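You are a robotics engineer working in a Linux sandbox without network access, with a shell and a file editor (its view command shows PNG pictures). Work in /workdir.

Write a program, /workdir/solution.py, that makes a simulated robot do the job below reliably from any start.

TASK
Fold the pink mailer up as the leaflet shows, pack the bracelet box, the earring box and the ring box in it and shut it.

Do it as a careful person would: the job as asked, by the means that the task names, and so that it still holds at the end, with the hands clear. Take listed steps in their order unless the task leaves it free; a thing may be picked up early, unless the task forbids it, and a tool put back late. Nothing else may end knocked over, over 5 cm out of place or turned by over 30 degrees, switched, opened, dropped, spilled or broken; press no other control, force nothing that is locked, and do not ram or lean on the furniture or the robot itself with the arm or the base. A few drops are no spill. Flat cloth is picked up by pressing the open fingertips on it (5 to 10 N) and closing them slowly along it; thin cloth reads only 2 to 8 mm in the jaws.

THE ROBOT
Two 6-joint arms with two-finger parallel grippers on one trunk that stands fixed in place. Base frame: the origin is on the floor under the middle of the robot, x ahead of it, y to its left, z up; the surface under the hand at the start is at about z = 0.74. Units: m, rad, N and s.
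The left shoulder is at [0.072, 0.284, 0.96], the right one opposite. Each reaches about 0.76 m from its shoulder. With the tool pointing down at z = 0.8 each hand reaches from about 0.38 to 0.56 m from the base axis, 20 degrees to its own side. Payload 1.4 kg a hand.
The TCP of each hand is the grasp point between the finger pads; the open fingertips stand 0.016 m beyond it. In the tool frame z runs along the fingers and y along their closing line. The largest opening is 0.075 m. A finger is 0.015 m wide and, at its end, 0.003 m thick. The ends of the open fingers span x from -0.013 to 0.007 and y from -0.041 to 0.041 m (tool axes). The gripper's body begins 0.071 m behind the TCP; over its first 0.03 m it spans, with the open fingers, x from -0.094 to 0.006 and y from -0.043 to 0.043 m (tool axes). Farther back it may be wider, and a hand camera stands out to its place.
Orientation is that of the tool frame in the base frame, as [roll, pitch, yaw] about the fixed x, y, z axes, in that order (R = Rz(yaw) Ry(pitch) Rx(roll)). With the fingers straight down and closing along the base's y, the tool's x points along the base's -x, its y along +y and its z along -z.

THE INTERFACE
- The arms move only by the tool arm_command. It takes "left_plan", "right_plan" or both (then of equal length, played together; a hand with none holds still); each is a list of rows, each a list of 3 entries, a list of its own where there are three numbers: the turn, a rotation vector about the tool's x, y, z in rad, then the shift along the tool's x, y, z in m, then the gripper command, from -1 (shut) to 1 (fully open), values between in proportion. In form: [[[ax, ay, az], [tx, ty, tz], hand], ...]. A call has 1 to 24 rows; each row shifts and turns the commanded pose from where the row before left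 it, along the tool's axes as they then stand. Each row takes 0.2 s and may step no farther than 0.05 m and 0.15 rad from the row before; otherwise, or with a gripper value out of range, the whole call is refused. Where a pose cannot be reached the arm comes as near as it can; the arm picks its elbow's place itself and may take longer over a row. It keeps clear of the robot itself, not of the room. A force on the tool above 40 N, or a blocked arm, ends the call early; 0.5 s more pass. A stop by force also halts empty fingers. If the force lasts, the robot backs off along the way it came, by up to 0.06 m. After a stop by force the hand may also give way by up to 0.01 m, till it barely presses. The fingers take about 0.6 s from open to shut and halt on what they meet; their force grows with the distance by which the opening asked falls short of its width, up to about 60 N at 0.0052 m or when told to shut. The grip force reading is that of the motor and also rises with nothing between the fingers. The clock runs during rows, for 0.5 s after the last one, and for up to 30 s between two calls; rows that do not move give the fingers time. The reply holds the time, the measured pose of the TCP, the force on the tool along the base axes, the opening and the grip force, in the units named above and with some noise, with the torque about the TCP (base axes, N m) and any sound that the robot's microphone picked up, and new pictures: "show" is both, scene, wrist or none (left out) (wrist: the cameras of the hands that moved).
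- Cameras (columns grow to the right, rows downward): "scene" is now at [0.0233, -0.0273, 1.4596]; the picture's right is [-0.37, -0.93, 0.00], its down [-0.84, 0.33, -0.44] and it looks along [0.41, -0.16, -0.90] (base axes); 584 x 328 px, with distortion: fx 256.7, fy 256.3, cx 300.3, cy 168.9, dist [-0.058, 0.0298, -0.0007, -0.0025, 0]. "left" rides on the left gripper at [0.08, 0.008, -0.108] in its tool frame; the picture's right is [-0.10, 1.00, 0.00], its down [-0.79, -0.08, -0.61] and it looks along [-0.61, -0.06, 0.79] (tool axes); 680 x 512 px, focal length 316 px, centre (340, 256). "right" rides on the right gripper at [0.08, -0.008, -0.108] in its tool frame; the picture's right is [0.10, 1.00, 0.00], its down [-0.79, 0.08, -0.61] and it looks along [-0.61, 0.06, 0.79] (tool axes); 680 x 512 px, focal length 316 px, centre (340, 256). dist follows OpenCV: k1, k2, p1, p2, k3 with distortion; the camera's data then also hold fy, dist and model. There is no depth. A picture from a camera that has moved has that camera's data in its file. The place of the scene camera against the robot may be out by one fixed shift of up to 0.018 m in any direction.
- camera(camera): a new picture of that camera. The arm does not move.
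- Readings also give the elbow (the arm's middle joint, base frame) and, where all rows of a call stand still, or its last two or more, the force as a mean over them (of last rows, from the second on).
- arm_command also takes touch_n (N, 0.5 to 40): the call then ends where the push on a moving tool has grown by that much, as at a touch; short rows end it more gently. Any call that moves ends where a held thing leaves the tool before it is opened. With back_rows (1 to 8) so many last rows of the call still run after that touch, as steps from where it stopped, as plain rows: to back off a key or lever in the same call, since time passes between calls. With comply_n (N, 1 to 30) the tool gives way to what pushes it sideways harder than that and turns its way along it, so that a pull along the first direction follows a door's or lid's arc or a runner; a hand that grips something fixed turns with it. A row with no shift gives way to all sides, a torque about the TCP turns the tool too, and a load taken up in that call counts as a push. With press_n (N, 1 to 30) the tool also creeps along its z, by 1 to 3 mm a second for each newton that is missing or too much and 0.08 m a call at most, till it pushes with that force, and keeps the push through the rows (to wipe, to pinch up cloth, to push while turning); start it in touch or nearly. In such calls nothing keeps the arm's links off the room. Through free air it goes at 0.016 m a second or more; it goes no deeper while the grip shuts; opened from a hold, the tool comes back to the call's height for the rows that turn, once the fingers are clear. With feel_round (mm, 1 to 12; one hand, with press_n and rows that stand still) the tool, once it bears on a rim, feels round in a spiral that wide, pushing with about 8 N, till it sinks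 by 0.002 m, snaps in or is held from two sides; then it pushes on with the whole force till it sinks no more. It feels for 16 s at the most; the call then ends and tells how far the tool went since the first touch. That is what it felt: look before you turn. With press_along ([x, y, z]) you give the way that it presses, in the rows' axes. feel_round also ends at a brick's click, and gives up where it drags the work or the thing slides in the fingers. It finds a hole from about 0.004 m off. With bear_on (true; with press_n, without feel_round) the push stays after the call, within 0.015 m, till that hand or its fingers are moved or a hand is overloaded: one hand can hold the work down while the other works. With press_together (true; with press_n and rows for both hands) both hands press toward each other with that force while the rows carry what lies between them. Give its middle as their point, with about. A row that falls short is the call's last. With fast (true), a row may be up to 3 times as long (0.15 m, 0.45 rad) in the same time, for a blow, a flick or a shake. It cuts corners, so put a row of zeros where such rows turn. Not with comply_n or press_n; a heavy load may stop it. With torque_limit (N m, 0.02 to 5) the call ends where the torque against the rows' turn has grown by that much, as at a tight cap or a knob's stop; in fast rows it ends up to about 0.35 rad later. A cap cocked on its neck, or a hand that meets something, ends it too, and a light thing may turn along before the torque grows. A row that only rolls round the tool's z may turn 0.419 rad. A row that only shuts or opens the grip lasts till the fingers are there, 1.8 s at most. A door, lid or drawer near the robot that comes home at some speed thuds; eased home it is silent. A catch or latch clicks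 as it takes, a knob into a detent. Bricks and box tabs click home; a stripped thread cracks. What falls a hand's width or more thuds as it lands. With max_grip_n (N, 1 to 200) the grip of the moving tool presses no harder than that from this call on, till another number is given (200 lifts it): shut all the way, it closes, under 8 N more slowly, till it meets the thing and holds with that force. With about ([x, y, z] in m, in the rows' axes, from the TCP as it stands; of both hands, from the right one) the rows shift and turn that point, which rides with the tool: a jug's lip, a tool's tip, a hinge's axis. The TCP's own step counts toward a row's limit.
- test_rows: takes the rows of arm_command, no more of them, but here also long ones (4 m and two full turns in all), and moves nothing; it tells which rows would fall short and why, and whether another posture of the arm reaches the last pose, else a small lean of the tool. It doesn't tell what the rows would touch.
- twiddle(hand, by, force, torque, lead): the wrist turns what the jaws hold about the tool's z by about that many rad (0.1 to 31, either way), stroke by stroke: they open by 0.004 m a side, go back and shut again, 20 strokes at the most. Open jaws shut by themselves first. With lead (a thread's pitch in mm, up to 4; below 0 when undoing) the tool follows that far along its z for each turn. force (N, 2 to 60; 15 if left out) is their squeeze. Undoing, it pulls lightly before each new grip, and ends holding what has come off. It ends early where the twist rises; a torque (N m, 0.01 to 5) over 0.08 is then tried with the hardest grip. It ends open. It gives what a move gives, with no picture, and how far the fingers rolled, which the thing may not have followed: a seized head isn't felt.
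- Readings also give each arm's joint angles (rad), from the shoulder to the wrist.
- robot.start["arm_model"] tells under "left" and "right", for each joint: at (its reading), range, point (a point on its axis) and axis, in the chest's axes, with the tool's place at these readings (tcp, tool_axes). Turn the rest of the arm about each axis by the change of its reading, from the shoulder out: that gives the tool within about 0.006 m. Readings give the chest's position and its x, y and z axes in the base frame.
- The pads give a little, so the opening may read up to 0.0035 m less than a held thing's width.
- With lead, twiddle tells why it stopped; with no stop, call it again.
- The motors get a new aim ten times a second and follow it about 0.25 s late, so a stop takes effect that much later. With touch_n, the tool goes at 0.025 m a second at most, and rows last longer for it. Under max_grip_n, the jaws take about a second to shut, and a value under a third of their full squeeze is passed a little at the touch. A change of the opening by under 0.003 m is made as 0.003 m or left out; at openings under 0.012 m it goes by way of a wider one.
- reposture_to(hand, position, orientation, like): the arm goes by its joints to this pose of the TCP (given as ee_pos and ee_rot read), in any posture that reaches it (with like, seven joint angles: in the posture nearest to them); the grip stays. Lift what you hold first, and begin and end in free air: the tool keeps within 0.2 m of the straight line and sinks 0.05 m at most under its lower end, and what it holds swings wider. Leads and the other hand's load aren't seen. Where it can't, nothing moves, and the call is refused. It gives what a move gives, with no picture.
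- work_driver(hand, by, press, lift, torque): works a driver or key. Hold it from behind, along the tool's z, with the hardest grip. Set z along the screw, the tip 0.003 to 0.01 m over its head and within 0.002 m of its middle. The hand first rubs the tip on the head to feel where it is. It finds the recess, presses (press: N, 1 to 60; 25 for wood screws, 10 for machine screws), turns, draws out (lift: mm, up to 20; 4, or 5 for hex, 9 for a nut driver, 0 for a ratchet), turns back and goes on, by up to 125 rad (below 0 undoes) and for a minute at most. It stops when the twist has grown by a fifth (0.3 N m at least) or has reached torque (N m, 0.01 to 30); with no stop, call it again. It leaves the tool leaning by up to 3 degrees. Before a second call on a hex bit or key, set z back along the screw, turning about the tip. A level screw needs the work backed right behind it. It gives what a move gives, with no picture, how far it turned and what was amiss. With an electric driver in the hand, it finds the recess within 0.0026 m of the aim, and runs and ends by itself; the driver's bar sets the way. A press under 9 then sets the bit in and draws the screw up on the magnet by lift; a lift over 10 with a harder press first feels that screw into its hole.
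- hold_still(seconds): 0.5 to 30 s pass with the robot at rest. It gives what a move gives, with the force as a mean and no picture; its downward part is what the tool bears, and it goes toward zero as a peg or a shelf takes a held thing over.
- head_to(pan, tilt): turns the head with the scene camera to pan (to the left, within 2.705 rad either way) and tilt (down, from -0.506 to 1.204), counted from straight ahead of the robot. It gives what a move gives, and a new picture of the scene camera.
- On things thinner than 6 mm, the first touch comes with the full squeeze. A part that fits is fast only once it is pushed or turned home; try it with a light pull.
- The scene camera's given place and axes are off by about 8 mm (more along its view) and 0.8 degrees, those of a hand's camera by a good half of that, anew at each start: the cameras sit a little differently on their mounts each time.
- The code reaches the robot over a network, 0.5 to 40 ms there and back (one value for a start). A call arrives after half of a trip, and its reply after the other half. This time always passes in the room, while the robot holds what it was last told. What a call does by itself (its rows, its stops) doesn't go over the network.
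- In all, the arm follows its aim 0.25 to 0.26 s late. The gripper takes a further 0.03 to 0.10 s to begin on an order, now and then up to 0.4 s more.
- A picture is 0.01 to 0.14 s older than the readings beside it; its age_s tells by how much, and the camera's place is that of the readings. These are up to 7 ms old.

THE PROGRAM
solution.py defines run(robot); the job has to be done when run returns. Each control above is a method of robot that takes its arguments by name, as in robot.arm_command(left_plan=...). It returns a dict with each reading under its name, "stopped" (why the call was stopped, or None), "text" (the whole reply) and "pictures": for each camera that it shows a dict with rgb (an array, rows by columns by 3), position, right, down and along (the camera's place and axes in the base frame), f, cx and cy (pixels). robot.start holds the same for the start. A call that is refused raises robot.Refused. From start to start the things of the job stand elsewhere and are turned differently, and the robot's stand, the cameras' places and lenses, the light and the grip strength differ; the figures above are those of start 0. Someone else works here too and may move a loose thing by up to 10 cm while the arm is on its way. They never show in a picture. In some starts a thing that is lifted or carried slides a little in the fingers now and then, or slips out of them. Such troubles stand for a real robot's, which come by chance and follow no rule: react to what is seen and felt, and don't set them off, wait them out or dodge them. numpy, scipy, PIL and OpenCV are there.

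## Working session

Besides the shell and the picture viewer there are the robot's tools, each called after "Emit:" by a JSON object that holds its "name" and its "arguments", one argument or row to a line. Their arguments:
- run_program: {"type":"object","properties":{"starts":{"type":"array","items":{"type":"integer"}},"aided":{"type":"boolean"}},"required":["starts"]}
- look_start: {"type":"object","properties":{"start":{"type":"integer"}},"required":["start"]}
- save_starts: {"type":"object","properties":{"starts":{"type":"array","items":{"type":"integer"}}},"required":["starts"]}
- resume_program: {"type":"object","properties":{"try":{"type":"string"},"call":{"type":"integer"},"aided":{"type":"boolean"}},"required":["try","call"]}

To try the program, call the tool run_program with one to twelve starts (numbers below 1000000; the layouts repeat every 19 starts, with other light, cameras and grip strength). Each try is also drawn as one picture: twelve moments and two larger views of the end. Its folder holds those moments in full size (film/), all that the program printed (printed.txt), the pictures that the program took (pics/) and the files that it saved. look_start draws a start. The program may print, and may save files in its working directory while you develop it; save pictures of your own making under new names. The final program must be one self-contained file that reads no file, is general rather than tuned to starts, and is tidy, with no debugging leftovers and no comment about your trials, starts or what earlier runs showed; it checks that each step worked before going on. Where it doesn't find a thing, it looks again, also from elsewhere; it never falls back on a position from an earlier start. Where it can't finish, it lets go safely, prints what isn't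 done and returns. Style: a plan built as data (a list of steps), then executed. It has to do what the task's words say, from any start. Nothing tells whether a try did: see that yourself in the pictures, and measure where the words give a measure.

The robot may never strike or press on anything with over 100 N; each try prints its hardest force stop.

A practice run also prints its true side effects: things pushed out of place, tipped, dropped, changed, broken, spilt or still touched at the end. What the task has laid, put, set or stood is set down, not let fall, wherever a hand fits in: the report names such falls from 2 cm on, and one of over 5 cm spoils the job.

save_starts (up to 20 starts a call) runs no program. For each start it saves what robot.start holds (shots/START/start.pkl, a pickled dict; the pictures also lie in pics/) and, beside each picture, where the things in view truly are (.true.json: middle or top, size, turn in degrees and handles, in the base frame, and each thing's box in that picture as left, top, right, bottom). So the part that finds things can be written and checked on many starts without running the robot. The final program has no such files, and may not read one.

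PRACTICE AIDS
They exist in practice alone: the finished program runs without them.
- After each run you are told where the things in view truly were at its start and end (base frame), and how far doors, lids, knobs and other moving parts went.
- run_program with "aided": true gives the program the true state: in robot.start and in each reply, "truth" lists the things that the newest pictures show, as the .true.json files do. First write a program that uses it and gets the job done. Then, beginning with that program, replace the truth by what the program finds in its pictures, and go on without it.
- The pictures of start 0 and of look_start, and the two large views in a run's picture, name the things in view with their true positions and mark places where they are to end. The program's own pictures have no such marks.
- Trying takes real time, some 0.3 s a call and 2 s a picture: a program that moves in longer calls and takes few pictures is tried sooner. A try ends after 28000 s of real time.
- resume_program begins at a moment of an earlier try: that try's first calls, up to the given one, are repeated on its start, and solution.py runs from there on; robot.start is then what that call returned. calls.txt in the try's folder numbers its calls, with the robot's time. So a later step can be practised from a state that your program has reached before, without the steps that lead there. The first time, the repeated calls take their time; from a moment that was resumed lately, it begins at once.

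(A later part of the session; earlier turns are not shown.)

```bash
cd /workdir/dev; ls -la; wc -l *.py; cat core.py
```

```text
total 348
drwxr-xr-x 2 agent agent  4096 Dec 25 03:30 .
drwxr-xr-x 8 agent agent  4096 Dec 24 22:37 ..
-rw-r--r-- 1 agent agent   806 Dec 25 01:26 ana.py
-rw-r--r-- 1 agent agent   955 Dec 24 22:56 arm1.py
-rw-r--r-- 1 agent agent  1732 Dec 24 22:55 arm2.py
-rw-r--r-- 1 agent agent  1129 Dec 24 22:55 arm3.py
-rw-r--r-- 1 agent agent  1626 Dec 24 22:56 arm4.py
-rw-r--r-- 1 agent agent   898 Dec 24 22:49 ba.py
-rw-r--r-- 1 agent agent  3715 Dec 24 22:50 ba2.py
-rw-r--r-- 1 agent agent 12566 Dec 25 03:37 core.py
-rw-r--r-- 1 agent agent   830 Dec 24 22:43 crop.py
-rw-r--r-- 1 agent agent 14513 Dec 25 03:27 devlib.py
-rwxr-xr-x 1 agent agent  2231 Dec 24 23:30 dry.py
-rw-r--r-- 1 agent agent  1022 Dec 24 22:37 e1.py
-rw-r--r-- 1 agent agent   789 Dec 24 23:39 e10.py
-rw-r--r-- 1 agent agent   852 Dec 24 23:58 e11.py
-rw-r--r-- 1 agent agent  1181 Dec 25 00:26 e12.py
-rw-r--r-- 1 agent agent   480 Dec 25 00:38 e13.py
-rw-r--r-- 1 agent agent  1470 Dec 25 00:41 e14.py
-rw-r--r-- 1 agent agent   657 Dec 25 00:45 e15.py
-rw-r--r-- 1 agent agent   743 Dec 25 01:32 e16.py
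-rw-r--r-- 1 agent agent  1440 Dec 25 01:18 e17.py
-rw-r--r-- 1 agent agent   692 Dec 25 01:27 e18.py
-rw-r--r-- 1 agent agent   435 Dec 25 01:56 e19.py
-rw-r--r-- 1 agent agent   771 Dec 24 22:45 e2.py
-rw-r--r-- 1 agent agent   542 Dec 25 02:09 e20.py
-rw-r--r-- 1 agent agent   436 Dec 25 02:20 e21.py
-rw-r--r-- 1 agent agent   506 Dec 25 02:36 e22.py
-rw-r--r-- 1 agent agent   538 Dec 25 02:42 e23.py
-rw-r--r-- 1 agent agent   556 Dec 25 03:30 e24.py
-rw-r--r-- 1 agent agent   196 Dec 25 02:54 e25.py
-rw-r--r-- 1 agent agent   523 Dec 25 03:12 e26.py
-rw-r--r-- 1 agent agent  3002 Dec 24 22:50 e3.py
-rw-r--r-- 1 agent agent   821 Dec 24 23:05 e4.py
-rw-r--r-- 1 agent agent   842 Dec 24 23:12 e5.py
-rw-r--r-- 1 agent agent   357 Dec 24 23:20 e6.py
-rw-r--r-- 1 agent agent  1078 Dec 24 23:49 e7.py
-rw-r--r-- 1 agent agent  1163 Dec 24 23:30 e8.py
-rw-r--r-- 1 agent agent   814 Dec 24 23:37 e9.py
-rwxr-xr-x 1 agent agent   158 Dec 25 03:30 f2
-rwxr-xr-x 1 agent agent   120 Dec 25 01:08 flt
-rw-r--r-- 1 agent agent  8189 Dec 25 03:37 folds.py
-rw-r--r-- 1 agent agent   597 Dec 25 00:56 g1.py
-rw-r--r-- 1 agent agent   864 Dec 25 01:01 g2.py
-rw-r--r-- 1 agent agent   678 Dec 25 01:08 g3.py
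-rw-r--r-- 1 agent agent   728 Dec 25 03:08 g4.py
-rw-r--r-- 1 agent agent  4215 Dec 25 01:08 geo.py
-rw-r--r-- 1 agent agent  1193 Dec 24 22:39 geo1.py
-rw-r--r-- 1 agent agent  1314 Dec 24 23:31 handpic.py
-rw-r--r-- 1 agent agent  1594 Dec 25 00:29 keep.py
-rw-r--r-- 1 agent agent  2381 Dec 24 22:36 kin.py
-rw-r--r-- 1 agent agent    94 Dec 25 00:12 l1.py
-rw-r--r-- 1 agent agent   279 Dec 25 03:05 l10.py
-rw-r--r-- 1 agent agent   427 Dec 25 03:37 l11.py
-rw-r--r-- 1 agent agent  1807 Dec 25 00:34 l2.py
-rw-r--r-- 1 agent agent   192 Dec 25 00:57 l3.py
-rw-r--r-- 1 agent agent   191 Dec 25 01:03 l4.py
-rw-r--r-- 1 agent agent   315 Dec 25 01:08 l5.py
-rw-r--r-- 1 agent agent   387 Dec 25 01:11 l6.py
-rw-r--r-- 1 agent agent   244 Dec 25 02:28 l7.py
-rw-r--r-- 1 agent agent   278 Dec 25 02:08 l8.py
-rw-r--r-- 1 agent agent   465 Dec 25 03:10 l9.py
-rw-r--r-- 1 agent agent  3311 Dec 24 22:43 lib0.py
-rwxr-xr-x 1 agent agent   720 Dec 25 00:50 loc.py
-rwxr-xr-x 1 agent agent  1150 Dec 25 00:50 mk.py
-rwxr-xr-x 1 agent agent   104 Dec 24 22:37 mk.sh
-rw-r--r-- 1 agent agent   808 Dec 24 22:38 mont.py
-rw-r--r-- 1 agent agent  2322 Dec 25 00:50 panels.py
-rw-r--r-- 1 agent agent  1365 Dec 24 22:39 rect.py
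-rw-r--r-- 1 agent agent 13941 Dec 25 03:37 sim.py
-rw-r--r-- 1 agent agent  1241 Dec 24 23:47 stiff.py
-rw-r--r-- 1 agent agent  1486 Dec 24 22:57 tip1.py
-rw-r--r-- 1 agent agent   798 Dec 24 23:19 tops.py
-rw-r--r-- 1 agent agent   542 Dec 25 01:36 tr.py
-rw-r--r-- 1 agent agent  5472 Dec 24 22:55 vis0.py
    17 ana.py
    14 arm1.py
    29 arm2.py
    10 arm3.py
    28 arm4.py
    22 ba.py
    59 ba2.py
   291 core.py
    17 crop.py
   216 devlib.py
    39 dry.py
    16 e1.py
    12 e10.py
    18 e11.py
    20 e12.py
     7 e13.py
    19 e14.py
     9 e15.py
    13 e16.py
    25 e17.py
    13 e18.py
     9 e19.py
    15 e2.py
     8 e20.py
     9 e21.py
     7 e22.py
     8 e23.py
     5 e24.py
     3 e25.py
     7 e26.py
    13 e3.py
    13 e4.py
    14 e5.py
     8 e6.py
    17 e7.py
    20 e8.py
    13 e9.py
   137 folds.py
    11 g1.py
    15 g2.py
    11 g3.py
    13 g4.py
    60 geo.py
    24 geo1.py
    21 handpic.py
    24 keep.py
    48 kin.py
     3 l1.py
     3 l10.py
     6 l11.py
    23 l2.py
     4 l3.py
     4 l4.py
     5 l5.py
     4 l6.py
     4 l7.py
     5 l8.py
     7 l9.py
    62 lib0.py
    16 loc.py
    13 mk.py
    16 mont.py
    39 panels.py
    19 rect.py
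   154 sim.py
    21 stiff.py
    21 tip1.py
    14 tops.py
     9 tr.py
    89 vis0.py
  1968 total
import cv2
import numpy as np
from scipy.ndimage import map_coordinates
from scipy.optimize import least_squares
from scipy.spatial.transform import Rotation

TABLE = 740.0
CARD = 3.0
DOWN = np.diag([-1.0, 1.0, -1.0])
UP = np.array([0.0, 0.0, 1.0])
JOINTS = [0, 1, 3, 4, 5, 6]


class Trouble(Exception):
    """A step could not be finished."""


# ---------------------------------------------------------------- geometry

def vec(*values):
    return np.array(values, float)


def unit(v):
    return v / (np.linalg.norm(v, axis=-1, keepdims=True) + 1e-12)


def turn(axis, degrees):
    """Rotation matrix about a unit axis."""
    x, y, z = axis
    k = np.array([[0, -z, y], [z, 0, -x], [-y, x, 0]], float)
    a = np.radians(degrees)
    return np.eye(3) + np.sin(a) * k + (1 - np.cos(a)) * k @ k


def rx(degrees):
    return turn((1, 0, 0), degrees)


def ry(degrees):
    return turn((0, 1, 0), degrees)


def rz(degrees):
    return turn((0, 0, 1), degrees)


def exp_rot(v):
    """Rotation matrix of a rotation vector in degrees."""
    size = np.linalg.norm(v)
    return turn(v / size, size) if size > 1e-9 else np.eye(3)


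def log_rot(rot):
    """Rotation vector, in degrees, of a rotation matrix."""
    return np.degrees(Rotation.from_matrix(rot).as_rotvec())


class Pose:
    """A rigid frame: its origin and its axes."""

    def __init__(self, at, rot):
        self.at, self.rot = np.array(at, float), rot

    def __matmul__(self, other):
        if isinstance(other, Pose):
            return Pose(self.at + self.rot @ other.at, self.rot @ other.rot)
        return np.asarray(other, float) @ self.rot.T + self.at

    def inverse(self):
        return Pose(-self.rot.T @ self.at, self.rot.T)

    def shifted(self, by):
        return Pose(self.at + by, self.rot)

    def nudged(self, change):
        return Pose(self.at + change[:3], exp_rot(change[3:6]) @ self.rot)

    def change_to(self, other):
        return np.r_[other.at - self.at, log_rot(other.rot @ self.rot.T)]


def on_table(x, y, yaw):
    return Pose((x, y, TABLE), rz(yaw))


# ---------------------------------------------------------------- pictures

class View:
    """One picture, with the camera's place and what the pixels look like."""

    def __init__(self, picture):
        axes = np.c_[picture['right'], picture['down'], picture['along']]
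        self.given = Pose(1000 * np.array(picture['position']), Rotation.from_matrix(axes).as_matrix())
        self.pose = self.given
        self.focal = vec(picture['f'], picture.get('fy', picture['f']))
        self.centre = vec(picture['cx'], picture['cy']) - 0.5
        self.dist = np.array(picture.get('dist', np.zeros(5)), float)
        self.rgb = cv2.GaussianBlur(np.asarray(picture['rgb'], np.float32), (0, 0), 0.6)
        logs = np.log(self.rgb + 6)
        self.pink = logs[..., 0] + logs[..., 2] - 2 * logs[..., 1]
        self.light = self.rgb.mean(2)

    def project(self, points, pose=None):
        pose = pose or self.pose
        c = (points - pose.at) @ pose.rot
        x, y = (c[:, :2] / np.maximum(c[:, 2:], 1.0)).T
        k1, k2, p1, p2, k3 = self.dist
        r = np.minimum(x * x + y * y, 3.0)
        s = 1 + k1 * r + k2 * r ** 2 + k3 * r ** 3
        return self.centre + self.focal * np.c_[x * s + 2 * p1 * x * y + p2 * (r + 2 * x * x),
                                                y * s + 2 * p2 * x * y + p1 * (r + 2 * y * y)]


def sample(image, pixels):
    return map_coordinates(image, [pixels[..., 1], pixels[..., 0]], order=1, cval=np.nan)


# ---------------------------------------------------------------- the flat blank

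OUTLINE = [[(-116.8, 12), (-116.8, 89)], [(-114.4, 95), (-112.5, 117.3), (-98.9, 141.5), (-62, 141.5)],
           [(-57.6, 144), (-57.6, 154)], [(-53.7, 156), (-50.7, 218.5)], [(-49, 218.8), (-41, 218.8)],
           [(-17, 218.8), (17, 218.8)], [(41, 218.8), (49, 218.8)], [(50.7, 218.5), (53.7, 156)],
           [(57.6, 154), (57.6, 144)], [(62, 141.5), (98.9, 141.5), (112.7, 117.3), (114.4, 95)],
           [(122.2, 94.4), (129.3, 105.7), (140.4, 116.5), (153.6, 126.1), (165.8, 133.2), (201.6, 133.3), (219.7, 82.5)],
           [(230, 77), (261.3, 77), (270.6, 73.6), (277.1, 67.7), (281.1, 58.6), (281.1, 0)]]


def outline_points(step=4.0):
    points, normals = [], []
    for line in OUTLINE:
        for a, b in zip(np.array(line, float), np.array(line[1:], float)):
            count = max(1, int(np.linalg.norm(b - a) / step))
            dx, dy = unit(b - a)
            for s in (np.arange(count) + 0.5) / count:
                x, y = a + s * (b - a)
                points += [(x, y, CARD), (x, -y, CARD)]
                normals += [(-dy, dx, 0), (-dy, -dx, 0)]
    return np.array(points), np.array(normals)


def pink_edges(view, pixels, normals, reach):
    """Where pink ends along each normal, within reach pixels: (found, offsets)."""
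    steps = np.arange(-reach - 8, reach + 9)
    spots = pixels[:, None] + steps[None, :, None] * normals[:, None]
    pink, light = sample(view.pink, spots), sample(view.light, spots)
    middle = np.arange(8, 9 + 2 * reach)

    def mean(values, first, last):
        return sum(values[:, middle + j] for j in range(first, last + 1)) / (last - first + 1)

    inside = mean(pink, -4, -2)
    fall = mean(pink, -2, -1) - mean(pink, 1, 2)
    likely = (inside > 0.2) & (inside - mean(pink, 5, 8) > 0.25) & (mean(light, 5, 8) > 0.6 * mean(light, -4, -2))
    score = np.where(likely, fall, -1) - 0.002 * np.abs(steps[middle])
    best, rows = score.argmax(1), np.arange(len(pixels))
    found = (score[rows, best] > 0.08) & (best > 0) & (best < 2 * reach)
    a, b, c = (fall[rows, np.clip(best, 1, 2 * reach - 1) + j] for j in (-1, 0, 1))
    return found, best - reach + np.clip(np.nan_to_num(0.5 * (a - c) / (a - 2 * b + c - 1e-9)), -0.7, 0.7)


def camera_from_blank(view, guess, reaches=(40, 30, 20, 12, 6, 4, 3, 3)):
    """The camera's pose in the flat blank's frame and how well it is known, or None."""
    points, outward = outline_points()
    pose = guess
    for reach in reaches:
        pixels = view.project(points, pose)
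        along = view.project(points + np.cross(outward, UP), pose) - pixels
        normals = unit(np.c_[along[:, 1], -along[:, 0]])
        normals *= np.sign(((view.project(points + outward, pose) - pixels) * normals).sum(1))[:, None]
        found, offsets = pink_edges(view, pixels, normals, reach)
        if found.sum() < 40:
            return None
        seen, normals = (pixels + offsets[:, None] * normals)[found], normals[found]

        def misfit(change):
            gaps = ((view.project(points[found], pose.nudged(change)) - seen) * normals).sum(1)
            return np.r_[gaps, reach * change * np.repeat([0.02, 0.035], 3)]

        fit = least_squares(misfit, np.zeros(6), loss='cauchy', f_scale=max(0.5, reach / 5),
                            x_scale=np.repeat([3, 0.6], 3), max_nfev=15)
        pose = pose.nudged(fit.x)
    if np.median(np.abs(fit.fun[:-6])) > 0.45:
        return None
    return pose, np.linalg.inv(fit.jac.T @ fit.jac)


def find_fingertips(view, expected):
    """The pixels of the two fingertips, which are dark and point up the picture."""
    tips = []
    for u, v in expected.astype(int) - 30:
        patch = cv2.resize(view.light[v:v + 60, u:u + 60], None, fx=4, fy=4, interpolation=cv2.INTER_CUBIC)
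        level = np.percentile(patch, (3, 65)).mean()
        _, labels, stats, _ = cv2.connectedComponentsWithStats((patch < level).astype(np.uint8))
        rows, columns = np.nonzero(labels == 1 + stats[1:, 4].argmax())
        tips.append((u + (columns[rows < rows.min() + 10].mean() + 0.5) / 4 - 0.5, v + rows.min() / 4 - 0.5))
    return np.array(tips)


# ---------------------------------------------------------------- the arms

class Arm:
    """One arm: its kinematics, the errors of its readings, and the pose it was last told."""

    MASSES = vec(0, 1.2, 1.0, 0.45, 0.4, 0.7)
    SAG = vec(0, 0.04, 0.11, 0.53, 0.25, -0.6)
    SPREAD = vec(0.5, 0.7, 0.4, 4, 4, 4, 20, 20, 10, 4, 4, 5, 0.4, 0.4, 0.3)

    def __init__(self, side, start):
        model = start['arm_model'][side]
        chest = Pose(1000 * np.array(start['chest position']), np.array(start['chest axes'], float).T)
        self.side, self.sign = side, 1 if side == 'left' else -1
        self.zero = np.degrees(model['at'])[JOINTS]
        self.limits = np.degrees(model['range'])[JOINTS]
        self.points = chest @ (1000 * np.array(model['point'])[JOINTS])
        self.axes = unit(np.array(model['axis'])[JOINTS] @ chest.rot.T)
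        tool_axes = Rotation.from_matrix(np.array(model['tool_axes']).T).as_matrix()
        self.tool = chest @ Pose(1000 * np.array(model['tcp']), tool_axes)
        self.errors = np.zeros(15)
        self.take(start)
        self.told, self.opening = self.read, 75.0
        self.mount = self.read.inverse() @ View(start['pictures'][side]).given

    def take(self, reply):
        rot = Rotation.from_euler('xyz', reply[self.side + '_ee_rot']).as_matrix()
        self.read = Pose(1000 * np.array(reply[self.side + '_ee_pos']), rot)
        self.joints = np.degrees(reply[self.side + '_joint angles'])[JOINTS]
        self.width = 1000 * reply[self.side + '_width']
        self.force = np.array(reply[self.side + '_wrist_force'])
        self.torque = np.array(reply[self.side + '_torque'])

    def chain(self, joints):
        """The tool's pose by the book, with each joint's point and axis."""
        frame, points, axes = Pose((0, 0, 0), np.eye(3)), [], []
        for point, axis, angle in zip(self.points, self.axes, joints - self.zero):
            points.append(frame @ point)
            axes.append(frame.rot @ axis)
            rot = turn(axis, angle)
            frame = frame @ Pose(point - rot @ point, rot)
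        return frame @ self.tool, np.array(points), np.array(axes)

    def corrected(self, read, joints, errors=None):
        """Where the tool truly is when it reads so."""
        errors = self.errors if errors is None else errors
        book, points, axes = self.chain(joints)
        centres = np.r_[(points[:4] + points[1:5]) / 2, [points[5], book @ (-40, 0, -100)]]
        weights = np.cumsum(self.MASSES[::-1])[::-1]
        moments = np.cumsum((self.MASSES[:, None] * centres)[::-1], 0)[::-1] - weights[:, None] * points
        torques = -9.81e-3 * (moments[:, 1] * axes[:, 0] - moments[:, 0] * axes[:, 1])
        bent = self.chain(joints + errors[:6] + self.SAG * torques)[0]
        return Pose(read.at + bent.at - book.at + errors[6:9], bent.rot @ book.rot.T @ read.rot)

    def camera(self, tool, errors=None):
        errors = self.errors if errors is None else errors
        return tool @ self.mount.nudged(errors[9:])

    @property
    def pose(self):
        return self.corrected(self.read, self.joints)

    def solve(self, goal, joints):
        """Joint readings that truly put the tool at goal, and the distance left."""
        for _ in range(40):
            book, points, axes = self.chain(joints)
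            gap = self.corrected(book, joints).change_to(goal) * (1, 1, 1, 3, 3, 3)
            if np.linalg.norm(gap) < 0.05:
                break
            slope = np.r_[np.radians(np.cross(axes, book.at - points)).T, 3 * axes.T]
            step = slope.T @ np.linalg.solve(slope @ slope.T + 0.01 * np.eye(6), gap)
            joints = np.clip(joints + step * min(1, 20 / np.abs(step).max()), *self.limits.T)
        return joints, np.linalg.norm(gap)

    def calibrate(self, sights, blank):
        """Fit the reading errors to sights of the flat blank and of the fingertips."""
        def misfit(errors):
            gaps = [errors / self.SPREAD]
            for view, read, joints, width, seen, spread, tips in sights:
                tool = self.corrected(read, joints, errors)
                gap = seen.change_to(blank.inverse() @ self.camera(tool, errors))
                gaps.append(np.linalg.solve(np.linalg.cholesky(spread + np.diag([0.8] * 3 + [0.03] * 3)), gap))
                gaps.append(1.5 * (view.project(fingertips(width), self.mount.nudged(errors[9:])) - tips).ravel())
            return np.concatenate(gaps)

        fit = least_squares(misfit, self.errors, loss='soft_l1', f_scale=2.0, x_scale=self.SPREAD, max_nfev=20)
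        self.errors = fit.x
        return np.sqrt(np.mean(fit.fun ** 2))


def fingertips(width):
    """The corners of the two fingertips that the hand's camera sees, in the tool frame."""
    return np.array([(6.1, side * (width / 2 + 1.65), 15.5) for side in (1, -1)])
```

```bash
cd /workdir/dev; cat panels.py devlib.py
```

```text
# ---------------------------------------------------------------- the mailer's panels
# name: (parent, a point of its crease, the way it points when flat, outline when flat)
def sheet(x0, x1, y0, y1):
    return [(x0, y0), (x1, y0), (x1, y1), (x0, y1)]


def mailer_panels():
    ear = [(59.3, 89.8), (114.7, 89.8), (112.7, 117), (99, 141.5), (62, 141.5), (59.3, 138.5)]
    wing = [(120, 81.7), (219.7, 81.7), (201.6, 133.3), (165.8, 133.2), (153.6, 126.1), (140.4, 116.5),
            (129.3, 105.7), (122.2, 94.4)]
    tuck = [(227.4, 77), (261.3, 77), (270.6, 73.6), (277.1, 67.7), (281.1, 58.6)]
    panels = {'base': (None, (0, 0), (1, 0), sheet(-56.6, 56.6, -93.3, 93.3)),
              'front wall': ('base', (-56.6, 0), (-1, 0), sheet(-116.8, -56.6, -89.8, 89.8)),
              'back wall': ('base', (56.6, 0), (1, 0), sheet(56.6, 117.5, -89.8, 89.8)),
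              'lid': ('back wall', (117.5, 0), (1, 0), sheet(117.5, 227.4, -81.7, 81.7)),
              'tuck flap': ('lid', (227.4, 0), (1, 0), tuck + [(x, -y) for x, y in tuck[::-1]])}
    for side, s in (('left', 1), ('right', -1)):
        for name, parent, crease, outline in (
                ('front ear', 'front wall', (-87, 89.8), [(-x, y) for x, y in ear]),
                ('back ear', 'back wall', (87, 89.8), ear),
                ('lid wing', 'lid', (170, 81.7), wing),
                ('outer wall', 'base', (0, 93.3), sheet(-57.4, 57.4, 93.3, 154.3)),
                ('wall top', side + ' outer wall', (0, 154.3), sheet(-53.7, 53.7, 154.3, 161)),
                ('inner wall', side + ' wall top', (0, 161), [(-53.7, 161), (53.7, 161), (50.7, 218.8), (-50.7, 218.8)])):
            panels[side + ' ' + name] = (parent, (crease[0], s * crease[1]), (0, s), [(x, s * y) for x, y in outline])
    return {name: (parent, vec(*crease, CARD / 2), vec(*way, 0), np.array(outline, float))
            for name, (parent, crease, way, outline) in panels.items()}


PANELS = mailer_panels()


def unfold(angles):
    """Each panel's pose in the mailer's frame, for these crease angles."""
    poses = {}
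    for name, (parent, crease, way, _) in PANELS.items():
        rot = turn(np.cross(way, UP), angles.get(name, 0.0))
        poses[name] = poses[parent] @ Pose(crease - rot @ crease, rot) if parent else Pose((0, 0, 0), np.eye(3))
    return poses

# ================= development harness
import pickle, base64, sys, time
np.set_printoptions(precision=1,suppress=True,linewidth=200)
LOG=[]
STD=('time_s','_ee_','_wrist_force','_torque','_width','_grip_force','_joint angles','_elbow','chest','head pan','joints allow','still pressing','stops so far','mean force')
def extra(o): return ' | '.join(l[:130] for l in o['text'].split('\n') if not any(s in l.split(':')[0] for s in STD))
SHORT={'left':'L','right':'R','front':'f','back':'b','ear':'e','wall':'','outer':'o','inner':'i','top':'t','lid':'lid','wing':'w','tuck':'tuck','flap':''}
def angles(o):
    T=o.get('truth',[])
    return ' '.join(sorted('%s=%.0f'%(''.join(SHORT[w] for w in t['name'].split()[2:]).replace('lidw','w'),t['now']) for t in T if 'now' in t and abs(t['now'])>1.5))+''.join(' M%.0f,%.0f,%.0f %.0f t%.0f'%(*(1e3*np.array(t['centre'])),t['yaw']+90,t['tilt']) for t in T if t['name']=='pink mailer')
KP={'left inner wall':(0,191.1),'right inner wall':(0,-191.1),'left wall top':(0,157.8),'right wall top':(0,-157.8),'left front ear':(-85.6,114.9),'right front ear':(-85.6,-114.9),'left back ear':(85.6,114.9),'right back ear':(85.6,-114.9),'front wall':(-86.5,0),'back wall':(87.3,0),'left outer wall':(0,124),'right outer wall':(0,-124)}
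def true_mailer(o):
    d={t['name']:t for t in o['truth']}
    if 'pink mailer' not in d: return None
    m=d['pink mailer'];A=[0];B=[complex(*m['centre'][:2])*1e3]
    for k,v in {'left outer wall':93.3j,'right outer wall':-93.3j,'front wall':-56.6,'back wall':56.6}.items():
        if 'pink mailer '+k in d: A.append(v);B.append(complex(*d['pink mailer '+k]['pivot'][:2])*1e3)
    a=np.array(A,complex);b=np.array(B);r=((b-b.mean())*(a-a.mean()).conj()).sum()+2e4*np.exp(1j*np.radians(m['yaw']+90));r/=abs(r);c=b.mean()-r*a.mean()
    return on_table(c.real,c.imag,np.degrees(np.angle(r)))
class Rig:
    def __init__(s,robot):
        s.robot=robot; s.mailer=on_table(0,0,0); s.quiet=False; s.tips={}; s.aims={}; s.angle={}
        s.L,s.R=s.arms=[Arm(k,robot.start) for k in('left','right')] if STATE is None else pickle.loads(base64.b64decode(STATE))[0]
        s.local=robot.start.get('local')
        if s.local: s.mailer=true_mailer(robot.start)
        if STATE is not None:
            s.mailer=pickle.loads(base64.b64decode(STATE))[1]
            for a in s.arms: a.take(robot.start)
    def call(s,name,after=None,**kw):
        o=getattr(s.robot,name)(**kw)
        if 'left_ee_pos' in o:
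            for a in s.arms: a.take(o)
        if after: after(o)
        s.angle.update({t['name'][12:]:t['now'] for t in o.get('truth',[]) if 'now' in t and o.get('pictures')})
        d={k:v for k,v in o.items() if k not in('pictures','arm_model')}
        d['cams']={c:{a:b for a,b in p.items() if a!='rgb'} for c,p in o.get('pictures',{}).items()}
        LOG.append(d); s.save(); return o
    def save(s):
        if s.local: return
        LOG[-1]['state']=[{k:(dict(at=v.at,rot=v.rot) if isinstance(v,Pose) else v) for k,v in a.__dict__.items()} for a in s.arms],dict(at=s.mailer.at,rot=s.mailer.rot)
        pickle.dump(LOG,open('log.pkl','wb'))
    def poses(s,ways,step,twist):
        """way: list of (point in mailer frame, rot in mailer frame, tool point, opening, force)"""
        out={a:[] for a in ways};Q={a:a.joints for a in ways};OP={a:a.opening for a in ways}
        for a in ways: s.aims.setdefault(a,(a.corrected(a.told,a.joints),np.zeros(3)))
        for j in range(max(map(len,ways.values()))):
            seg={};n=1
            for arm,way in ways.items():
                w=way[j] if j<len(way) else None
                if w is None: continue
                cur,f0=s.aims[arm];p,rot,tp,o2=w[:4]; f=s.mailer.rot@np.array(w[4],float) if len(w)>4 else np.zeros(3); tp=np.array(tp,float); OP[arm]=OP[arm] if o2 is None else o2
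                rot=cur.rot if rot is None else s.mailer.rot@rot
                p0=cur@tp; p=p0 if p is None else s.mailer@p; a=log_rot(rot@cur.rot.T);seg[arm]=cur,f0,f,tp,p0,p,a
                n=int(max(n,np.ceil((np.linalg.norm(p-p0)+np.radians(np.linalg.norm(a))*np.linalg.norm(tp))/step-1e-3),np.ceil(np.linalg.norm(a)/twist-1e-3),np.ceil(np.linalg.norm(f-f0)/6)))
            for arm in ways:
                if arm not in seg: out[arm]+=[(out[arm][-1][0] if out[arm] else arm.told,OP[arm])]*n;continue
                cur,f0,f,tp,p0,p,a=seg[arm]
                for i in range(1,n+1):
                    R=exp_rot(a*i/n)@cur.rot; g=Pose(p0+(p-p0)*i/n-R@tp,R)
                    q,e=arm.solve(g,Q[arm]);Q[arm]=q
                    if e>1: print('   IK miss',arm.side,round(e),q)
                    _,P,A=arm.chain(q);dq=np.degrees(np.cross(A,(g@tp-P)/1e3)@(f0+(f-f0)*i/n)/KJ)
                    out[arm].append((arm.chain(q+dq)[0],OP[arm]))
                s.aims[arm]=g,f; s.tips[arm]=(tp,s.mailer.inverse()@p)
        return out
    def move(s,ways,step=30,twist=7,show=None,tag='',**kw):
        P=s.poses(ways,step,twist);n=len(next(iter(P.values())))
        for i in range(0,n,24):
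            args=dict(kw)
            for a in P:
                rows=[]
                for pose,op in P[a][i:i+24]:
                    d=a.told.inverse()@pose; rows.append([np.radians(log_rot(d.rot)).tolist(),(d.at/1e3).tolist(),float(op/37.5-1)]); a.told,a.opening=pose,op
                args[a.side+'_plan']=rows
                if 'press_n' in kw: args['press_along']=(a.told.rot.T@kw.get('press_along',-UP)).tolist()
            if show and i+24>=n: args['show']=show
            def after(o):
                for a in s.arms:
                    if o['stopped']: a.told=a.read; s.aims.pop(a,None); a.stale=True; s.stops=getattr(s,'stops',0)+1
            o=s.call('arm_command',after,**args); ex=extra(o)
            if not s.quiet and (i+24>=n or o['stopped']) or ex:
                line='%d %s'%(len(LOG)+BASE,tag)
                for a in P:
                    tp,goal=s.tips.get(a,(vec(0,0,16),0)); at=s.mailer.inverse()@(a.pose@tp)
                    I=lambda v:','.join('%d'%round(x) for x in v);line+=' %s(%s) e(%s) F(%s) w%.0f'%(a.side[0],I(at),I(at-goal),I(s.mailer.rot.T@a.force),a.width)
                print(line,angles(o) if 'show' in args or s.local else '',ex,s.local.contacts() if s.local else '')
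            if o['stopped'] or 'out of reach' in ex:
                if 'out of reach' in ex and not s.local: raise Trouble('short')
                break
        return o
    def resync(s,*arms):
        for a in arms:
            a.told=a.read;a.stale=False;s.aims.pop(a,None);t=time.time()
            o=s.call('reposture_to',hand=a.side,position=(a.told.at/1e3).tolist(),orientation=Rotation.from_matrix(a.told.rot).as_euler('xyz').tolist(),like=np.insert(np.radians(a.joints),2,0).tolist())
    def go(s,arm,*way,**kw): return s.move({arm:way},**kw)
    def track(s):
        o=s.robot.reply() if s.local else s.look()
        if true_mailer(o): s.mailer=true_mailer(o)
        s.angle.update({t['name'][12:]:t['now'] for t in o['truth'] if 'now' in t})
    def look(s,cam='scene',track=True):
        o=s.call('camera',camera=cam); print(len(LOG)+BASE,'look',angles(o))
        if track and 'dry' not in o and true_mailer(o): s.mailer=true_mailer(o); s.save()
        return o
    def calibrate(s):
        s.mailer=true_mailer(s.robot.start); s.quiet=True
        blank=s.mailer; c=blank@(40,0,0); s.mailer=on_table(min(c[0],380),c[1]/3,0)
        park=lambda a:((-120,a.sign*380,240),DOWN,TIP,75)
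        s.move({a:[park(a)] for a in s.arms})
        for a in s.arms:
            g=a.sign;sights=[]
            for p,tilt,lean,roll in [((0,60,150),0,0,0),((20,120,110),40,-10,0),((-40,60,130),10,-25,-70),((-10,30,130),0,0,-30),((-20,60,120),25,-5,70),((-30,80,100),30,-30,10)]:
                o=s.go(a,(vec(*p)*(1,g,1),ry(lean)@rx(-g*tilt)@rz(g*roll)@DOWN,TIP,75),None,show='wrist')
                if 'dry' in o: continue
                v=View(o['pictures'][a.side]); f=camera_from_blank(v,blank.inverse()@a.camera(a.pose))
                if f is None: print('no fit');continue
                sights.append((v,a.read,a.joints,a.width,*f,find_fingertips(v,v.project(fingertips(a.width),a.mount))))
                r=a.calibrate(sights,blank)
            print(a.side,'cal',len(sights) and round(r,2),a.errors)
            s.go(a,park(a))
        s.mailer=blank; s.quiet=False; s.save()
TIP=vec(0,0,16)
def finger(side,w,x=0): return vec(x,side*w/2,16)
def park(g,*arms): g.move({a:[(g.mailer.inverse()@vec(250,a.sign*380,960),g.mailer.rot.T@DOWN,TIP,75)] for a in arms},step=40)
def bye(g): g.robot.head_to(pan=2.5,tilt=0)
def press(g,spots,N,tag='press'):
    """spots: arm -> (point, rot, tool point, opening); lowers each till it bears N; gives the depths"""
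    at=lambda d:{a:[(vec(*w[0])-d[a]*UP,*w[1:]),None,None] for a,w in spots.items()}
    q=g.quiet;g.quiet=True
    g.move(at({a:-6 for a in spots}),step=20);free={a:a.force[2] for a in spots};depth={a:N/3-1 for a in spots}
    for i in range(5):
        g.move(at(depth),step=4);F={a:a.force[2]-free[a] for a in spots}
        off=[a for a in spots if not N-2.5<F[a]<N+4]
        if not off: break
        for a in off: depth[a]+=np.clip((N-F[a])/3,-3,3)
    g.quiet=q;print(len(LOG)+BASE,tag,i,*['%s d%.1f F%.0f z%.1f'%(a.side[0],depth[a],F[a],(g.mailer.inverse()@(a.pose@spots[a][2]))[2]-spots[a][0][2]) for a in spots])
    return depth
def tip_at(g,a,tp=TIP): return g.mailer.inverse()@(a.pose@tp)
STAGES,TWIST,PN=((14,8),(44,14)),4,17
def pinch(g,arm,c,u,T0,r,phi=42,a=5,grip=8,show=None,N=18,lean=-1.2):
    u=vec(*u,0);c=vec(*c,3)-a*u;B=int(np.sign(T0[:,1]@u));k=np.cross(u,UP)
    T=lambda phi: turn(k,phi)@T0
    w=min(75,r+a+6);A=lambda w: finger(-B,w);up=-T0[:,2];c=c+6*abs(T0[2,0])*UP;c0=c
    def say(tag):
        p,q=tip_at(g,arm,finger(-B,arm.width))-c0,tip_at(g,arm,finger(B,arm.width))-c0
        print('  ',len(LOG)+BASE,tag,'A %.1f z%.1f B %.1f z%.1f w-r %.1f F %.0f %.0f'%(p@u-a,p[2],q@u-a-r,q[2],arm.width-r,g.mailer.rot.T@arm.force@u,arm.force[2]),'tq %.2f'%(g.mailer.rot@k@LOG[-1].get(arm.side+'_torque',vec(0,0,0))),'grip %.0f'%LOG[-1][arm.side+'_grip_force'])
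    g.go(arm,(c+40*up,T(lean),A(w),w),tag='above')
    c=c-UP*press(g,{arm:(c,T(lean),A(w),w)},N)[arm];say('press')
    if show: g.go(arm,None,show=show)
    g.go(arm,(c,None,A(w),0),tag='shut',max_grip_n=grip);g.go(arm,None,None,None);say('shut')
    ok=arm.width>r-1
    if ok:
        c=c+u*(w-r-a)/2;w=r+a
        g.go(arm,(c,T(4),A(w),0),twist=.45,tag='ease',max_grip_n=grip);say('ease')
        for f,F in STAGES:
            g.go(arm,(c-f/20*UP,T(f),A(w),0),twist=TWIST,tag='roll',show=show,max_grip_n=F);say('roll %d %s'%(f,angles(LOG[-1]).split('M')[0] if show else ''))
            if arm.width<r-6: phi=f;break
    else: phi=0
    global PINCHED;PINCHED=phi>20
    g.go(arm,(c,None,A(w),75),None,None,(c+12*UP,None,A(w),75),(c+35*up,T(phi/3),A(w),75),(c+60*up,T(0),A(w),75),tag='off',max_grip_n=200)
def grasp_side(g,P,show=None):
    s=P.sign;n=P.side;i0=g.angle.get(n+' inner wall',16);R=aim(s,180,90,50);low=min(finger(1,30),finger(-1,30),key=lambda f:(R@f)[2])
    p=vec(0,arc((0,s*161),(0,s),57.8,i0)[1],7);at=unfold({n+' outer wall':2,n+' wall top':6,n+' inner wall':32})[n+' inner wall']@(0,s*200,1.5)
    g.go(P,(p+(0,s*25,50),R,low,30),(p+(0,s*12,0),R,low,30),tag='at')
    g.go(P,(p-(0,s*7,0),R,low,30),(at,R,TIP,30),step=8,tag='in')
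    g.go(P,(at,R,TIP,0),None,max_grip_n=40,tag='grip',show=show);g.grasp=P,at,R,p,low
def carry(g,M1,show=None):
    P,at,R,p,low=g.grasp;M0=g.mailer;D=M0.change_to(M1);k=int(np.ceil(np.linalg.norm(D[:3])/15+np.linalg.norm(D[3:])/4))
    g.go(P,*[(q@at,q.rot@R,TIP,0) for q in(M0.inverse()@M0.nudged(D*i/k) for i in range(1,k+1))],tag='carry',show=show);g.mailer=M1
def release_side(g):
    P,at,R,p,low=g.grasp;s=P.sign
    g.go(P,(at,R,TIP,30),(p-(0,s*5,0),R,low,30),(p+(0,s*14,0),R,low,30),(p+(0,s*25,60),R,low,30),max_grip_n=200,step=12,tag='off')

def face(c,u,roll,r,th,w,down=0,pitch=0,off=0):
    u=vec(*u,0);c=vec(*c,1.5-down);k=np.cross(u,UP);d=turn(k,th)@u
    return (c+r*d+off*np.cross(k,d),turn(k,th-90)@rz(roll)@ry(-pitch)@DOWN,TIP,w)
def now(o,name):
    return next((t['now'] for t in o.get('truth',[]) if t['name']=='pink mailer '+name),None)
KJ=vec(100,250,100,20,17,10)
def load(g,a):
    """force at the tool point from the joints' lag, mailer axes"""
    q=a.joints.copy()
    for _ in range(6):
        b,P,A=a.chain(q);q=q+np.linalg.solve(np.r_[np.radians(np.cross(A,b.at-P)).T,A.T],b.change_to(a.told))
    b,P,A=a.chain(a.joints);J=np.cross(A,(b@g.tips[a][0]-P)/1e3);tau=KJ*np.radians(q-a.joints);W=1/vec(1,2,1.5,.2,.15,.1)
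    return g.mailer.rot.T@np.linalg.lstsq(J*W[:,None],tau*W,rcond=None)[0]
def aim(s,cam,az,tilt):
    """hand of side s: camera toward azimuth cam, then leaning by tilt toward azimuth az (90 = outward, 180 = to the robot)"""
    return turn(rz(s*az)@vec(0,1,0),tilt)@rz(s*cam-180)@DOWN
def arc(c,u,r,a,off=0):
    u=vec(*u,0);a=np.radians(a)
    return vec(*c,1.5)+r*(np.cos(a)*u+np.sin(a)*UP)+off*(np.sin(a)*u-np.cos(a)*UP)
def ip(a,*pairs): return float(np.interp(a,pairs[::2],pairs[1::2]))

def nrm(u,a,F,radial=0):
    """force along the panel's normal at fold angle a, plus some toward the crease"""
    u=vec(*u,0);a=np.radians(a);return F*(np.cos(a)*UP-np.sin(a)*u)-radial*(np.cos(a)*u+np.sin(a)*UP)
def moment(a,length,rest=0):
    peak=max(a,rest/.58+10.5);return .11*length*(10.5+.075*(peak-10.5))*np.clip((a-rest)/(peak-rest),0,1)

def against(name,angles,point,rot,force=(0,0,0),opening=0,finger_side=0):
    """a fingertip against the outer face of a panel, at a point of the flat blank"""
    P=unfold(angles)[name];n=rot.T@P.rot[:,2]
    tip=finger(finger_side,opening+3) if finger_side else TIP
    return (P@(*point,-6*abs(n[0])-(1.5 if finger_side else 3)*abs(n[1])),rot,tip,opening,P.rot@np.array(force,float))
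def hold(g,H,x,y,T,N=12,brace=(0,0)):
    up=-T[:,2];p=vec(x,y,3+6*abs(T[2,0])+3*abs(T[2,1]));q=g.quiet;g.quiet=True
    g.go(H,(p+80*up,T,TIP,0),(p+10*up+6*UP,T,TIP,0),(p+4*UP,T,TIP,0),(p+UP,T,TIP,0,(0,0,-5)),None);g.quiet=q
    bear(g,H,N,brace);g.held=(H,p,T)
def bear(g,H,N,brace=(0,0),rows=9):
    _,P,A=H.chain(H.joints);J=np.cross(A,(H.pose@TIP-P)/1e3);f=g.mailer.rot@vec(*brace,-1)
    d=unit(unit(J.T@(J@f/KJ))+FF*unit(f))
    g.go(H,*[None]*rows,press_n=float(N*d@f),press_along=d,bear_on=True,tag='hold')
FF=1
def unhold(g):
    H,p,T=g.held;g.held=None;q=g.quiet;g.quiet=True;g.go(H,(p+18*UP,T,TIP,0),(p+15*UP-35*T[:,2],T,TIP,0));g.resync(H);g.quiet=q
```

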